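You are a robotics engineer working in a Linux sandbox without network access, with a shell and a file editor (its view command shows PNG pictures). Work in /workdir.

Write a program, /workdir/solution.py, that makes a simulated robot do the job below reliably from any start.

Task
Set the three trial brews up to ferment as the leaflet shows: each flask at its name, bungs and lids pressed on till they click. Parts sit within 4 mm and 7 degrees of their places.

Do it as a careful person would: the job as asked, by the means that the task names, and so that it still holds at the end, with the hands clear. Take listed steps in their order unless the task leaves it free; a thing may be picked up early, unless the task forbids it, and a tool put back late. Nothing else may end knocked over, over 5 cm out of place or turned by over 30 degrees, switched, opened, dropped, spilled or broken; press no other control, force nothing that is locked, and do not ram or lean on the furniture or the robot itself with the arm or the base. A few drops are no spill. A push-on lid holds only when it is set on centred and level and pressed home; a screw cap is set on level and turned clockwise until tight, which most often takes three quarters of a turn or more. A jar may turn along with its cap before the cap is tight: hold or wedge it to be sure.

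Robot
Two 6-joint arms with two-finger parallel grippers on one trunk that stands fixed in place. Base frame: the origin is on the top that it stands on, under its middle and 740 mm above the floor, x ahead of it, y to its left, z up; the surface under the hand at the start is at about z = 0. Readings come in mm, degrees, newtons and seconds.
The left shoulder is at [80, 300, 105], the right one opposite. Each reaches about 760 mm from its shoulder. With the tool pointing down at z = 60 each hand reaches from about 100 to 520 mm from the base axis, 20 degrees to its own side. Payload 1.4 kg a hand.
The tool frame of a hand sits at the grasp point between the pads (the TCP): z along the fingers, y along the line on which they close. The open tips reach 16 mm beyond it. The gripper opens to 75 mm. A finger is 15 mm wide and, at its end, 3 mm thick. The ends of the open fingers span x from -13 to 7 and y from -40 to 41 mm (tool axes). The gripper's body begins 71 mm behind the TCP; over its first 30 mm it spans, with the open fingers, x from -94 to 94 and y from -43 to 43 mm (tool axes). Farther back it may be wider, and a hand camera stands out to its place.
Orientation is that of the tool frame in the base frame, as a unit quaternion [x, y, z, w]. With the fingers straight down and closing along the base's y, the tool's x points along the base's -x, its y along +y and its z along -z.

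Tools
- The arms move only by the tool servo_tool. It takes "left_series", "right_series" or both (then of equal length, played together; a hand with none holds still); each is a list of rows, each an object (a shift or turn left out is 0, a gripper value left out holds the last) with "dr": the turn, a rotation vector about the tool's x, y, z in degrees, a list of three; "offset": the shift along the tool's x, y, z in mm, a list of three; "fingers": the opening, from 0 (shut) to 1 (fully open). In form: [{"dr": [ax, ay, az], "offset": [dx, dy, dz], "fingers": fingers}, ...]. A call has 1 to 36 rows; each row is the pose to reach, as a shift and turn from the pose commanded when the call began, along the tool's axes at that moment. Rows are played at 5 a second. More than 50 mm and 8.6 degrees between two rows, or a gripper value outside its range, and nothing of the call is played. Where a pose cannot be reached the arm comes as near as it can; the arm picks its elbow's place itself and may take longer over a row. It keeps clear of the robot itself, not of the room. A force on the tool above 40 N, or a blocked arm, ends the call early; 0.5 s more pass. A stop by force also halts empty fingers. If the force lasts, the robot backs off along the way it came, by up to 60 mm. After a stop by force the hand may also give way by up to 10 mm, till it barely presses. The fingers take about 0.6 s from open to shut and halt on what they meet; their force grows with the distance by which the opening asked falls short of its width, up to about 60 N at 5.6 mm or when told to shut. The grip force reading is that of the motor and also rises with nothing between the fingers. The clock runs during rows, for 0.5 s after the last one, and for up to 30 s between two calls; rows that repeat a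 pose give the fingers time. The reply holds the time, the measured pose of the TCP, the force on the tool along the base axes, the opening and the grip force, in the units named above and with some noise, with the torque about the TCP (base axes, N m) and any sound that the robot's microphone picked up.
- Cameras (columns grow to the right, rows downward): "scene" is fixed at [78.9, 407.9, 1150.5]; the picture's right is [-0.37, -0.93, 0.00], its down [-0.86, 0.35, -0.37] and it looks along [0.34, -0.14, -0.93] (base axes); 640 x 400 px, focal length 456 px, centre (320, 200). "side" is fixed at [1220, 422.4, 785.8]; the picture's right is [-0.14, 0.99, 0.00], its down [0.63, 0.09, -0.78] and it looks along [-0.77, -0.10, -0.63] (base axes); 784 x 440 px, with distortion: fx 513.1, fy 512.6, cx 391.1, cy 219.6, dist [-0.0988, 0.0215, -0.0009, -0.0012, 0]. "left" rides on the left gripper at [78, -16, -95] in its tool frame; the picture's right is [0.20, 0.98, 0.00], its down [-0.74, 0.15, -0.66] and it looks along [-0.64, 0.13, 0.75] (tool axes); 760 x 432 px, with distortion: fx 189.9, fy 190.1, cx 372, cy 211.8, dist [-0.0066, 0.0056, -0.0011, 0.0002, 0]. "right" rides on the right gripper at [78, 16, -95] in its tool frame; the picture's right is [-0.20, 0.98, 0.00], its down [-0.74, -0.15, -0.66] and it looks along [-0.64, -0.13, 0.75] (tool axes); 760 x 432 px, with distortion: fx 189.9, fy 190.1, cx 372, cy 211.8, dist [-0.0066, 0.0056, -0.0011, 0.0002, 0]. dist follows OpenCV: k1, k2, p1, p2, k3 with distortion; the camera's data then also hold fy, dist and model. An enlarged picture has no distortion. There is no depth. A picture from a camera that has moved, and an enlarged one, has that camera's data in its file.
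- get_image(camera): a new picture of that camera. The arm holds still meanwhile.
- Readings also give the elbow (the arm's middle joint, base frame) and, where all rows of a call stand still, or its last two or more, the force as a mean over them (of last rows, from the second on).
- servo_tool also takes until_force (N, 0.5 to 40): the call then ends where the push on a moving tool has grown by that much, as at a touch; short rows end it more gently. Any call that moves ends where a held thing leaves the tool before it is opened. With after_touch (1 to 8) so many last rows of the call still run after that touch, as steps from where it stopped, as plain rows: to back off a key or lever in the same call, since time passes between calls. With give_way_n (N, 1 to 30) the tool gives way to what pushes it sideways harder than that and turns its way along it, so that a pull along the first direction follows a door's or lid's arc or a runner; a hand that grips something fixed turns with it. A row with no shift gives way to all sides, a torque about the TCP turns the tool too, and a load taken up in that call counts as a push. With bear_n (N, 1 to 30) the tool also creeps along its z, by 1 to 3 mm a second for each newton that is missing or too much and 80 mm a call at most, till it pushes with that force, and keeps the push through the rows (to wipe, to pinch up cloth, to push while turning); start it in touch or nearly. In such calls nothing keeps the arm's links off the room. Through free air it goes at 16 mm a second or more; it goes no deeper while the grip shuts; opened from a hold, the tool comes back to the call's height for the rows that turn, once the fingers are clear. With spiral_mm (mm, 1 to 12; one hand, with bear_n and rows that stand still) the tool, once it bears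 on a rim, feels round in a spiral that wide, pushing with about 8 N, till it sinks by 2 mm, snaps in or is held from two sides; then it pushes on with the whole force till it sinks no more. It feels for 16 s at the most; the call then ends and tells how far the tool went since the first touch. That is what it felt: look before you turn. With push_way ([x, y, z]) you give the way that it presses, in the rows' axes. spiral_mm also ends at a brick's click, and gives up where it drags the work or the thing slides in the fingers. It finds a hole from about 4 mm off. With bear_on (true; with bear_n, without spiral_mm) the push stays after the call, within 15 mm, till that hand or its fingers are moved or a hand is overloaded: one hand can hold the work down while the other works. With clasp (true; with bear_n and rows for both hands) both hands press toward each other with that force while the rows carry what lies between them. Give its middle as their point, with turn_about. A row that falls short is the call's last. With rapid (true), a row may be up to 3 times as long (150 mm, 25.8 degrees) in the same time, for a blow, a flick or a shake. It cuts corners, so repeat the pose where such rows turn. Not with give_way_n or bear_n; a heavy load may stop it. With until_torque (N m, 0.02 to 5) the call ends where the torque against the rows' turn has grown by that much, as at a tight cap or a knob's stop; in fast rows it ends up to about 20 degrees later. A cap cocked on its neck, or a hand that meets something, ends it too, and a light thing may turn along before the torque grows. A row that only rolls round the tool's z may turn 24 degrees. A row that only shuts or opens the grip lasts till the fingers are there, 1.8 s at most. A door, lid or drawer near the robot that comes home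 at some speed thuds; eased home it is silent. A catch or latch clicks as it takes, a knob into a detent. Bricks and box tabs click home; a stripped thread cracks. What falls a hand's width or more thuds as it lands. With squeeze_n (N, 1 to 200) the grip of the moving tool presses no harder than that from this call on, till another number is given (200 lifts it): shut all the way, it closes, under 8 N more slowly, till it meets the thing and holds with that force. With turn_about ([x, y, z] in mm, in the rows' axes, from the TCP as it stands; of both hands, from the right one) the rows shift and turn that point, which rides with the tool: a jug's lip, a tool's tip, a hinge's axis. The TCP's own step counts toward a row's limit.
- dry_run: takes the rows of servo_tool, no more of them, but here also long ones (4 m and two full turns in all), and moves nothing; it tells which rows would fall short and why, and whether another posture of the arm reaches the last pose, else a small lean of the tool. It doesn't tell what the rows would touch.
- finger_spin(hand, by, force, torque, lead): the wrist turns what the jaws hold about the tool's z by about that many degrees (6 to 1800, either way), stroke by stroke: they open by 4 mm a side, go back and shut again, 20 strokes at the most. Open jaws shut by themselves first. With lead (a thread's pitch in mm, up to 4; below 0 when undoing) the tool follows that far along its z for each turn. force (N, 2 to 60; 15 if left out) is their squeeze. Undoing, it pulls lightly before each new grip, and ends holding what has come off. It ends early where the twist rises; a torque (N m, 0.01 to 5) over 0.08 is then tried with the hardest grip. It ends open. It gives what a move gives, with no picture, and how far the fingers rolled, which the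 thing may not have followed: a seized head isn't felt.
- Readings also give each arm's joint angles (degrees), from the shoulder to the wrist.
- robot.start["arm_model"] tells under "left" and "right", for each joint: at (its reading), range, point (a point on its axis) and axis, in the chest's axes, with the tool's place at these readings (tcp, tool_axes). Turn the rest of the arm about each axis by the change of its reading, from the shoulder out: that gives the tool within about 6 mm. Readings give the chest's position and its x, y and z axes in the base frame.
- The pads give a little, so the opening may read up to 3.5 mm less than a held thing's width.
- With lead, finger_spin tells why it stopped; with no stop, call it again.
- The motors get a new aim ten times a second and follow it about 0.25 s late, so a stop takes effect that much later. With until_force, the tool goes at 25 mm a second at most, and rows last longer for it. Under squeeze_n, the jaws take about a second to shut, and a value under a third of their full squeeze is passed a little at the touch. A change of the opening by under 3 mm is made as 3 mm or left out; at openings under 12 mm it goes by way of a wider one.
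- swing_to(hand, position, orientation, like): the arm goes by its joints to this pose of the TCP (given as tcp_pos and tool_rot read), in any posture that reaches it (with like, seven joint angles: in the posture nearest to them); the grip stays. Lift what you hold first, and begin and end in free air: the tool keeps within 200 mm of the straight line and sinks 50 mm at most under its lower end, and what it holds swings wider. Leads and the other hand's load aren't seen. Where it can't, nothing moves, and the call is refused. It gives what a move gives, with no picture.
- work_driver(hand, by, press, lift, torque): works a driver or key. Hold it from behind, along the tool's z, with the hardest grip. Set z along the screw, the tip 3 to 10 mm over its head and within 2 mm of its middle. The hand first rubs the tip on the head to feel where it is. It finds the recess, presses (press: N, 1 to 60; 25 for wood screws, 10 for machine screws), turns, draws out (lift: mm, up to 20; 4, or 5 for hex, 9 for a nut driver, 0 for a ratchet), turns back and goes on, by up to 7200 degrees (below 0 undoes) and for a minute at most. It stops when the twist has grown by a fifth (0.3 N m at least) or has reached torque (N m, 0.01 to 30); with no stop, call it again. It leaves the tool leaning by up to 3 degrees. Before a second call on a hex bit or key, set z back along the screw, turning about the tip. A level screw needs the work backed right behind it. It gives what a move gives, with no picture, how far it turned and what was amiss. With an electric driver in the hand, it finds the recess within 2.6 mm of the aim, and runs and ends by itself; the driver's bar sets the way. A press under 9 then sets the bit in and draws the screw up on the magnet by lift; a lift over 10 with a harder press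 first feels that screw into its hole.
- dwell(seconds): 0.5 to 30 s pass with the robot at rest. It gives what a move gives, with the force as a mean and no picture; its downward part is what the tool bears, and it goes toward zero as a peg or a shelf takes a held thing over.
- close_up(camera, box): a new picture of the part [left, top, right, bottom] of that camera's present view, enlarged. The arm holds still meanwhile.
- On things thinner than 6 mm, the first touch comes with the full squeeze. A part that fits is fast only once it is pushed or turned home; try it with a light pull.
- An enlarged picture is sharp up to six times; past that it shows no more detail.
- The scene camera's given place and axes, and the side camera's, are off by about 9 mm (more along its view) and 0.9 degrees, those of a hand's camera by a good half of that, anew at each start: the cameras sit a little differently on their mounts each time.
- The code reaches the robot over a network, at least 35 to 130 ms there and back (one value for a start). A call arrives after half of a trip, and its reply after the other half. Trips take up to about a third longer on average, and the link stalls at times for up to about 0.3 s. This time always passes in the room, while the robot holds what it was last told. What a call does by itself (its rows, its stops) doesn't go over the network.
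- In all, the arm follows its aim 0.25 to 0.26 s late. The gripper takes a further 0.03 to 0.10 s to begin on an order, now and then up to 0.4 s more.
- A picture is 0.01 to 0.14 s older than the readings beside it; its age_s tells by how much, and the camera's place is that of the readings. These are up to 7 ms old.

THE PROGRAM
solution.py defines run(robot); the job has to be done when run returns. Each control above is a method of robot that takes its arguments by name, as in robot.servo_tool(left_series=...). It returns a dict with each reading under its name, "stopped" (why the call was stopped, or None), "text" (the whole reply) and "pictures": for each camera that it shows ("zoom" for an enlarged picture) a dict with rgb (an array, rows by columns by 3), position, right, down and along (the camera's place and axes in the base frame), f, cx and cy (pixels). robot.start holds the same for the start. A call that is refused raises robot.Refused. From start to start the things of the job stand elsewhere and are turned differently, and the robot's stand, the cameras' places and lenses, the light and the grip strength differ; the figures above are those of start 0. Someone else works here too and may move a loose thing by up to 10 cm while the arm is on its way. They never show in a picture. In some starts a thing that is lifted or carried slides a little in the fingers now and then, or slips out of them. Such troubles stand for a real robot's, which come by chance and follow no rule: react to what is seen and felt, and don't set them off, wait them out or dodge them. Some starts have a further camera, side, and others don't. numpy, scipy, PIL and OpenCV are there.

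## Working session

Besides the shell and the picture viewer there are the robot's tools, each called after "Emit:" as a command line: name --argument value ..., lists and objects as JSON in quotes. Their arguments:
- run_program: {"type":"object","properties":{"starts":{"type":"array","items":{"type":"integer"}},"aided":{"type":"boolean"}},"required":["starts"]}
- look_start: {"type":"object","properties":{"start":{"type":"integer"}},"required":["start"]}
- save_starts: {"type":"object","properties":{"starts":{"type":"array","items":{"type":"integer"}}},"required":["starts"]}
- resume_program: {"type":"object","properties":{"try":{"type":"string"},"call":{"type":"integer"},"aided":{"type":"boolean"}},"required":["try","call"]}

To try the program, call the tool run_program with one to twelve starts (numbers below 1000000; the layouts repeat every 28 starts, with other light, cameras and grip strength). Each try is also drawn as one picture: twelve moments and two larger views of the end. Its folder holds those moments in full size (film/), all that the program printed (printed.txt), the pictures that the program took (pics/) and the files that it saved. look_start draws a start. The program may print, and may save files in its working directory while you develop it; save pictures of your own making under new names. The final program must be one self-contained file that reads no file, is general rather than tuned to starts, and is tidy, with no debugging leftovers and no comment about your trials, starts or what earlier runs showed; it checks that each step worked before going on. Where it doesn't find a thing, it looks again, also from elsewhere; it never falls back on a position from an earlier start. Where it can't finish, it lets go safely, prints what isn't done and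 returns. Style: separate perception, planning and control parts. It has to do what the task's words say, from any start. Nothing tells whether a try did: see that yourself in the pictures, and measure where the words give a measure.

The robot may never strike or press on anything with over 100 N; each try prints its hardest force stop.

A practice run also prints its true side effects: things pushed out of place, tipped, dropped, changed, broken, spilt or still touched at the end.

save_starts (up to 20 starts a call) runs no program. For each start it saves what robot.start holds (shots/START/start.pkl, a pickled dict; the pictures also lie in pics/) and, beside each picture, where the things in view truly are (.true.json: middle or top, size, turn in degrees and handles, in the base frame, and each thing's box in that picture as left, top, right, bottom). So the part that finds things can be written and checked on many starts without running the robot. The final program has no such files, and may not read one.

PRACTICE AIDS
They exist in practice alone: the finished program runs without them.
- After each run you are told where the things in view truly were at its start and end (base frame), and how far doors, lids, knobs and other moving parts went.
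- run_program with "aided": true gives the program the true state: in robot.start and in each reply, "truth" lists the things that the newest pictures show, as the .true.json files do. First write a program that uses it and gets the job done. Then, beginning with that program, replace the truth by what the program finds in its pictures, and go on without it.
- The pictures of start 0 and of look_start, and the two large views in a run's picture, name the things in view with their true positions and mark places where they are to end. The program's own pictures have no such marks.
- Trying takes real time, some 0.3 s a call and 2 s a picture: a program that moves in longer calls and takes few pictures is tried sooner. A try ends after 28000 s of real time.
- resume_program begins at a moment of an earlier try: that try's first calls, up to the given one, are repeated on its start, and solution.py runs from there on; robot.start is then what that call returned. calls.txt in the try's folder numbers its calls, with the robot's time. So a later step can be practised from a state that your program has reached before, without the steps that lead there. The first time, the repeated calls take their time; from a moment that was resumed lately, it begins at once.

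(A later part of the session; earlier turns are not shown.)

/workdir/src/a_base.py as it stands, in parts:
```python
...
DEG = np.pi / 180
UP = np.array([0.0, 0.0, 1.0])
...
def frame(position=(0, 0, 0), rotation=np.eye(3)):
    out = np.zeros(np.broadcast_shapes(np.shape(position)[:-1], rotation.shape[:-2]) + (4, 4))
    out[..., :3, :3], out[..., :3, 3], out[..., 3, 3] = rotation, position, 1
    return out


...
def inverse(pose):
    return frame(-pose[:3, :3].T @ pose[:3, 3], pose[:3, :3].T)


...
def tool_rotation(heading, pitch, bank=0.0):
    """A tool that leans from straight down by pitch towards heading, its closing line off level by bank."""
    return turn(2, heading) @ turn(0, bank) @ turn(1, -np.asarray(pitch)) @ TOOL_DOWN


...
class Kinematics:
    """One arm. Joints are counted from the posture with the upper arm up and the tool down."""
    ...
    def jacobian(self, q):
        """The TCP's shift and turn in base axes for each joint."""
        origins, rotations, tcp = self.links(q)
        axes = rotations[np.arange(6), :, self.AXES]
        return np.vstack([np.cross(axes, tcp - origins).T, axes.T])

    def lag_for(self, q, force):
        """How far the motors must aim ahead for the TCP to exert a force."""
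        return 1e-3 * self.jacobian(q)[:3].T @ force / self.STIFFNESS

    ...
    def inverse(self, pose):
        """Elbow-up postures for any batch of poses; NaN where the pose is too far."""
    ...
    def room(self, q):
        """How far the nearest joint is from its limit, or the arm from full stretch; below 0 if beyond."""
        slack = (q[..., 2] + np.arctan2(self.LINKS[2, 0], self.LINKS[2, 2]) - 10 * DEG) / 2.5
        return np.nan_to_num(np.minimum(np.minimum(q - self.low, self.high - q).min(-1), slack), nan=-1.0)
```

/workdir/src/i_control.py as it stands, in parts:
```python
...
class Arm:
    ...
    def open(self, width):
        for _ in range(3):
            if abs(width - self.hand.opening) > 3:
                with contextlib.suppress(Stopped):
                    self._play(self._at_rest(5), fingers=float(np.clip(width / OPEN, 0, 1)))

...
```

```bash
cd /workdir && ls -t tools | head -12; ls runs | tail -12; for f in $(ls -t tools/x*.py 2>/dev/null | head -3); do echo "## $f"; cat $f; done; cat src/g_plan.py
```

```text
t73.py
t72.py
x72.py
t71.py
x71.py
x70.py
debug.py
t70.py
e5.py
x61.py
t65.py
x60.py
058_start39
058_start41
058_start43
058_start44
058_start45
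059_start0
060_start0
061_start0
062_start41
063_start41
064_start41
065_start41
## tools/x72.py
Job.TRIES = 0; Job.leave = lambda s: None
def probe(self):
    arm, hand, K = self.arm, self.hand, self.hand.kinematics
    x, y, _ = hand.pose[:3, 3] - K.base; self.refuge = None
    with contextlib.suppress(Stopped): self.park(np.arctan2(y, x), lift=self.origin.hover + 6)
    arm.synchronise(); P = shifted(hand.pose, 70 * UP); out = unit((P[:3, 3] - K.base) * (1, 1, 0))
    def test(name, f):
        try: f(); r = 'ok'
        except Stopped: r = 'BLOCKED'
        print(name, r, np.degrees(hand.command - hand.read)[1:4], np.degrees(hand.read)[1:4], SPY.last['left_force'][2])
        if r != 'ok': back()
    def back():
        q = arm._commands([hand.posture_for(P)], [np.zeros(6)])[0]; T = K.forward(q)
        arm._read(arm.link.call("swing_to", hand='left', position=T[:3, 3].tolist(), orientation=Rotation.from_matrix(T[:3, :3]).as_quat().tolist(), like=K.to_reading(q))); hand.command, arm.in_step = q, True
    back()
    def to(d, n=4, rest=0, **o):
        c = arm._commands([hand.posture_for(shifted(P, d))], [np.zeros(6)])[0]
        arm._play(np.vstack([np.linspace(hand.command, c, n + 1)[1:]] + [c] * rest), **o)
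    rng = np.random.default_rng(1); D = []; P0 = shifted(P, 50 * UP)
    for r in (0, -70, 90):
        P = shifted(P0, r * out); back()
        for k in range(22):
            before = hand.read.copy(); lag = K.lag_for(before, arm.push) + np.r_[0, rng.uniform(-.6, .6, 3), 0, 0] * DEG
            try: arm._play(np.array([before + lag] * 2)); ok = 1
            except Stopped: ok = 0
            D.append((ok, before, lag, hand.read.copy(), SPY.last['left_force'], SPY.last['left_ft_torque']))
            if not ok or np.linalg.norm((hand.pose - P)[:3, 3]) > 25: back()
    pickle.dump(D, open('blocked.pkl', 'wb'))
    raise SystemExit
Handler._draw_in = probe
def EXTRA(job): job.place([t for t in LEAFLET[0] if t not in job.placed])
## tools/x71.py
Job.TRIES = 0; Job.leave = lambda s: None
def probe(self):
    arm, hand, K = self.arm, self.hand, self.hand.kinematics
    x, y, _ = hand.pose[:3, 3] - K.base; self.refuge = None
    with contextlib.suppress(Stopped): self.park(np.arctan2(y, x), lift=self.origin.hover + 6)
    arm.synchronise(); P = shifted(hand.pose, 70 * UP); out = unit((P[:3, 3] - K.base) * (1, 1, 0))
    def test(name, f):
        try: f(); r = 'ok'
        except Stopped: r = 'BLOCKED'
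        print(name, r, np.degrees(hand.command - hand.read)[1:4], np.degrees(hand.read)[1:4], SPY.last['left_force'][2])
        if r != 'ok': back()
    def back():
        q = arm._commands([hand.posture_for(P)], [np.zeros(6)])[0]; T = K.forward(q)
        arm._read(arm.link.call("swing_to", hand='left', position=T[:3, 3].tolist(), orientation=Rotation.from_matrix(T[:3, :3]).as_quat().tolist(), like=K.to_reading(q))); hand.command, arm.in_step = q, True
    back()
    def to(d, n=4, rest=0, **o):
        c = arm._commands([hand.posture_for(shifted(P, d))], [np.zeros(6)])[0]
        arm._play(np.vstack([np.linspace(hand.command, c, n + 1)[1:]] + [c] * rest), **o)
    for n in (1, 2, 8): test(f'still {n}', lambda: to(0, n))
    for name, d in (('up', 20 * UP), ('down', -20 * UP), ('out', 20 * out), ('in', -20 * out), ('side', 20 * np.cross(out, UP))):
        for rest in (0, 3):
            test(f'{name} rest {rest}', lambda: to(d, 4, rest)); back()
    for o in (dict(rapid=True), dict(until_force=40), dict(give_way_n=30)): test(str(o), lambda: to(20 * UP, 4, 3, **o)); back()
    for r in (-80, 60, 120, 180): test(f'radius {r}', lambda: to(r * out, 8, 3)); back()
    raise SystemExit
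Handler._draw_in = probe
def EXTRA(job): job.place([t for t in LEAFLET[0] if t not in job.placed])
## tools/x70.py
Job.TRIES = 0; Job.leave = lambda s: None
_call = Link.call
def call(self, control, **a):
    r = _call(self, control, **a)
    if r.get('stopped'): log(r['text'][:900])
    return r
Link.call = call
def EXTRA(job): job.place([t for t in LEAFLET[0] if t not in job.placed])
# ======================================================================================
# PLANNING: clearance
# ======================================================================================

class Fence:
    """The area that the arms keep over: where things and robot stood at first, and some way round,
    but not behind the leaflet, where there may be a wall."""

    def __init__(self, world):
        feet = [hull.corners for hand in world.hands.values() for hull in foot_hulls(hand.kinematics)]
        things = [apply(thing.pose, thing.shape.corners) for thing in world.things]
        points = np.vstack(feet + things + [hand.home for hand in world.hands.values()])
        self.lines = lines = ConvexHull(points[:, :2]).equations
        allowance = 250.0
        if world.all("leaflet") and world.all("stand"):
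            across = world.one("leaflet").pose[:2, 1]
            back = across * np.sign(across @ (world.one("leaflet").pose[:2, 3] - world.one("stand").pose[:2, 3]))
            allowance = np.where(lines[:, :2] @ back > 0.85, 25.0, allowance)
        self.normals, self.offsets = lines[:, :2], lines[:, 2] - allowance

    def on_bench(self, points):
        """Whether there is surely bench under each point."""
        return (points[:, :2] @ self.lines[:, :2].T + self.lines[:, 2]).max(1) < -30

    def gaps(self, balls):
        return -((balls[..., :2] @ self.normals.T + self.offsets).max(-1) + balls[..., 3]).max(-1)


class Clearance:
    """How near an arm comes to everything else, for batches of tool poses."""

    FAR = 40.0
    FINGER_SKIN = [(s, hull.skin(14)) for s, hull in FINGER_HULLS]
    BODY_SKIN = GRIPPER_BODY.skin(28)

    def __init__(self, world, hand, opening, places=None, close=(), load=None, alone=False):
        """places: poses that some things are to be taken at (None: gone); close: things that the
        fingertips, like the table, may come up to; load: points of a held thing in tool axes;
        alone: whether the other arm will have made way."""
        self.hand, self.fence, self.berth, places = hand, world.fence, world.berth, places or {}
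        fingers = np.concatenate([points + (0, s * opening / 2, 0) for s, points in self.FINGER_SKIN])
        points = np.concatenate([fingers, self.BODY_SKIN] + ([] if load is None else [load]))
        self.tool = np.concatenate([np.c_[points, np.zeros(len(points))], camera_balls(hand.kinematics)])
        count = len(self.tool) + len(LINK_BALLS)
        self.sparse = np.r_[0:len(self.tool) - 6:6, len(self.tool) - 6:count]
        self.tips = np.zeros(count, bool)
        self.tips[:len(fingers)] = bool(close) & (fingers[:, 2] > -45)
        whole, tool_only = np.ones(count, bool), np.arange(count) < len(self.tool)
        self.things, self.guarded = [(hull, whole) for hull in MAST], [(hull, whole) for hull in MAST]
        for thing in world.things:
            pose = places.get(thing, thing.pose)
            if pose is not None and (thing in places or thing.parent is not hand):
                self.things += [(hull.moved(pose), ~(self.tips & (thing in close))) for hull in thing.shape.hulls]
        other = next(other for other in world.hands.values() if other is not hand)
        kept_out = whole.copy()
        kept_out[:len(points)] = False
        kept_out[:len(fingers)] = (fingers[:, 0] > -26) & (np.abs(fingers[:, 2] + 33) < 34)
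        for owner, exposed in ((hand, tool_only), (other, whole)):
            self.things += [(hull, exposed) for hull in foot_hulls(owner.kinematics)]
            self.guarded += [(hull, exposed & kept_out) for hull in keep_out(owner.kinematics)]
        self.other_links = link_balls(other.kinematics, other.read)[None, :1 if alone else None]
        if not alone:
            tool = Hull(np.concatenate([fingers, self.BODY_SKIN, camera_balls(other.kinematics)[:, :3]]))
            self.things.append((tool.moved(other.pose), whole))
            self.guarded.append((tool.moved(other.kinematics.forward(other.read)), whole))

    def _balls(self, poses, links):
        tool = self.tool[:, :3] @ poses[:, :3, :3].transpose(0, 2, 1) + poses[:, None, :3, 3]
        tool = np.concatenate([tool, np.broadcast_to(self.tool[:, 3:], tool.shape[:2] + (1,))], -1)
        return np.concatenate([tool, links], 1)

    def true_gaps(self, postures):
        """The least gap to things, bench and fence."""
        balls = self._balls(self.hand.misplacement @ self.hand.kinematics.forward(postures), self.hand.balls(postures))
        gaps = [self._hull_gaps(balls, self.things), (balls[:, ~self.tips, 2] - balls[:, ~self.tips, 3]).min(1)]
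        return np.min(gaps + ([self.fence.gaps(balls[:, self.sparse])] if self.fence else []), axis=0)

    def guarded_gaps(self, postures):
        """The least gap to what the robot itself keeps clear of; it goes by its readings."""
        kinematics, readings = self.hand.kinematics, postures - self.hand.errors[0]
        links = link_balls(kinematics, readings)
        balls = self._balls(kinematics.forward(readings), links)
        return np.min([self._hull_gaps(balls, self.guarded),
                       self._ball_gaps(balls[:, self.sparse[:-len(LINK_BALLS)]], links[:, :5]) - 10,
                       self._ball_gaps(balls[:, self.sparse], self.other_links) - 30], axis=0) - self.berth

    def _hull_gaps(self, balls, obstacles):
        centres, radii = np.ascontiguousarray(balls.transpose(2, 0, 1)[:3]), balls[0, :, 3]
        lows, highs = centres - radii - self.FAR, centres + radii + self.FAR
        lowest, highest, gaps = lows.min(2), highs.max(2), np.full(len(balls), self.FAR)
        for hull, exposed in obstacles:
            low, high = hull.corners.min(0)[:, None], hull.corners.max(0)[:, None]
            poses = np.flatnonzero(((lowest < high) & (highest > low)).all(0))
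            near = ((lows[:, poses] < high[..., None]) & (highs[:, poses] > low[..., None])).all(0) & exposed
            rows, columns = np.nonzero(near)
            np.minimum.at(gaps, poses[rows], hull.distance(balls[poses[rows], columns, :3]) - radii[columns])
        return gaps

    @staticmethod
    def _ball_gaps(some, others):
        apart = np.linalg.norm(some[:, :, None, :3] - others[:, None, :, :3], axis=-1)
        return (apart - some[:, :, None, 3] - others[:, None, :, 3]).min((1, 2))

    def judge(self, poses, push=0.0):
        """The gap and the joints' room at each pose; both are below 0 where it can't be reached.

        push: a downward force for which the motors must be able to aim ahead.
        """
        postures = self.hand.posture_for(poses)
        gaps, room = np.full(len(poses), -1.0), self.hand.room(postures)
        reached = np.flatnonzero(room > 0)
        for batch in (reached[k:k + 200] for k in range(0, len(reached), 200)):
            gaps[batch] = np.minimum(self.true_gaps(postures[batch]), self.guarded_gaps(postures[batch]))
            if push:
                aims = np.array([q + self.hand.kinematics.lag_for(q, -push * UP) for q in postures[batch]])
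                room[batch] = np.minimum(room[batch], self.hand.room(aims) + 2 * DEG)
                gaps[batch] = np.minimum(gaps[batch], self.guarded_gaps(aims))
        return gaps, room


# ======================================================================================
# PLANNING: ways through the air
# ======================================================================================

class Router:
    """Finds a way for a tool that stays about as level as it is at the way's ends.

    A stance is (bearing, radius, height, heading less bearing, pitch, bank), seen from the arm's foot.
    """

    SCALE = np.array([400.0, 1, 1, 220, 220, 220])
    GAP = 22.0

    def __init__(self, clearance, rng, sway):
        """sway: how far the pitch may stray on the way."""
        self.clearance, self.rng, self.sway = clearance, rng, sway
        self.foot = clearance.hand.kinematics.base

    def stance(self, pose):
        x, y, z = pose[:3, 3] - self.foot
        bearing, (heading, pitch, bank) = np.arctan2(y, x), tool_angles(pose)
        return np.array([bearing, np.hypot(x, y), z, wrap(heading - bearing), pitch, bank])

    def poses(self, stances):
        bearing, radius, height, swing, pitch, bank = stances.T
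        positions = np.c_[radius * np.cos(bearing), radius * np.sin(bearing), height] + self.foot
        return frame(positions, tool_rotation(bearing + swing, pitch, bank))

    def line(self, start, end, step):
        count = int(np.linalg.norm((end - start) * self.SCALE) / step) + 1
        return start + np.linspace(0, 1, count + 1)[:, None] * (end - start)

    def free(self, stances):
        """Near the way's ends, no more gap and room are asked for than the ends have."""
        gaps, room = self.clearance.judge(self.poses(stances))
        away = np.linalg.norm((stances[:, None] - self.ends) * self.SCALE, axis=-1)
        wanted_gap = np.minimum((self.end_gaps - 1.5 + 0.15 * away).min(1), self.gap)
        wanted_room = np.minimum((self.end_room - DEG + 0.02 * DEG * away).min(1), 3 * DEG)
        return (gaps >= wanted_gap) & (room >= wanted_room)

    def passable(self, start, end):
        return self.free(self.line(start, end, 14)).all()

    def way(self, start, end):
        """The corners of a free way between two poses, as stances."""
        self.ends = np.array([self.stance(start), self.stance(end)])
        self.end_gaps, self.end_room = self.clearance.judge(self.poses(self.ends))
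        for self.gap, count in ((self.GAP, 300), (self.GAP, 900), (0.5 * self.GAP, 1200)):
            if self.passable(*self.ends):
                return self.ends
            corners = self._search(np.vstack([self.ends, self._samples(count)]))
            if corners is not None:
                return self._straighten(corners)
        raise Failure("there is no free way for the arm")

    def _samples(self, count):
        share = np.clip(self.rng.uniform(-0.35, 1.35, (3 * count, 1)), 0, 1)
        scatter = self.rng.standard_normal((3 * count, 6)) * self.rng.uniform(0.1, 1, (3 * count, 1))
        stances = self.ends[0] + share * (self.ends[1] - self.ends[0]) + scatter * (0.35, 130, 0, 0.4, 0.35, 0)
        stances[:, 2] += np.abs(scatter[:, 2]) * 170
        stances[:, 4] = np.clip(stances[:, 4], self.ends[:, 4].min() - self.sway, self.ends[:, 4].max() + self.sway)
        stances = stances[self.clearance.hand.room(self.clearance.hand.posture_for(self.poses(stances))) > 0][:count]
        return stances[self.free(stances)]

    def _search(self, nodes):
        """The shortest and lowest way over a graph whose edges are tested only when they are wanted."""
        scaled = nodes * self.SCALE
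        lengths = np.linalg.norm(scaled[:, None] - scaled, axis=-1)
        linked = lengths <= np.sort(lengths, axis=1)[:, [min(14, len(nodes) - 1)]]
        linked[:2] |= lengths[:2] < 200
        costs = lengths * (1 + (nodes[:, None, 2] + nodes[:, 2]) / 600) * (linked | linked.T)
        passed = set()
        for _ in range(250):
            before = dijkstra(costs, indices=1, return_predecessors=True)[1]
            if before[0] < 0:
                return None
            route = [0]
            while route[-1] != 1:
                route.append(before[route[-1]])
            for a, b in itertools.pairwise(route):
                if (a, b) not in passed and not self.passable(nodes[a], nodes[b]):
                    costs[a, b] = costs[b, a] = 0
                    break
                passed.add((a, b))
            else:
                return nodes[route]
        return None

    def _straighten(self, corners):
        kept = [0]
        while kept[-1] < len(corners) - 1:
            kept.append(next(k for k in range(len(corners) - 1, kept[-1], -1)
                             if k == kept[-1] + 1 or self.passable(corners[kept[-1]], corners[k])))
        return corners[kept]
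```

```bash
cd /workdir && cp -r src src_058 && cat tools/sub.py && cat > /tmp/c.py <<'E'
exec(open('src/a_base.py').read())
K=Kinematics('left')
for z in (170,240):
  for R in (300,400,490,560,640):
    out=[]
    for p in (0,20,35,50,65,80,95):
        q=K.inverse(frame(K.base+(R,0,z),tool_rotation(0,p*DEG)))
        if K.room(q)<0: out.append('   -     '); continue
        lag=K.lag_for(q,UP); c=np.linalg.norm(K.jacobian(q)[:3]@lag)
        out.append(f'{c:4.1f}/{11*DEG/np.abs(lag[:3]).max():4.0f}')
    print(z,R,*out)
E
python3 /tmp/c.py
```

```text
def sub(f,a,b):
    f='/workdir/'+f; s=open(f).read(); assert s.count(a)==1,(f,a,s.count(a)); open(f,'w').write(s.replace(a,b))
170 300    -       2.6/  53  4.6/  44  6.5/  38  8.2/  34  9.4/  32  9.8/  32
170 400    -       3.3/  40  5.2/  40  7.3/  38  9.0/  34 10.1/  33 10.1/  36
170 490    -         -       5.9/  33  8.1/  33  9.9/  33 10.9/  33 11.0/  33
170 560    -         -         -       8.8/  28 10.7/  28 11.8/  28 12.0/  28
170 640    -         -         -         -      11.7/  25 13.0/  25 13.4/  25
240 300    -       2.2/  55  4.1/  46  6.1/  39  7.9/  35  9.2/  32 10.0/  31
240 400    -         -       4.8/  40  6.9/  38  8.8/  34 10.1/  32 10.6/  32
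240 490    -         -       5.2/  33  7.7/  33  9.7/  33 11.0/  32 11.5/  33
240 560    -         -         -       8.2/  28 10.5/  28 11.9/  28 12.4/  28
240 640    -         -         -         -      11.3/  25 13.0/  25 13.7/  25
```

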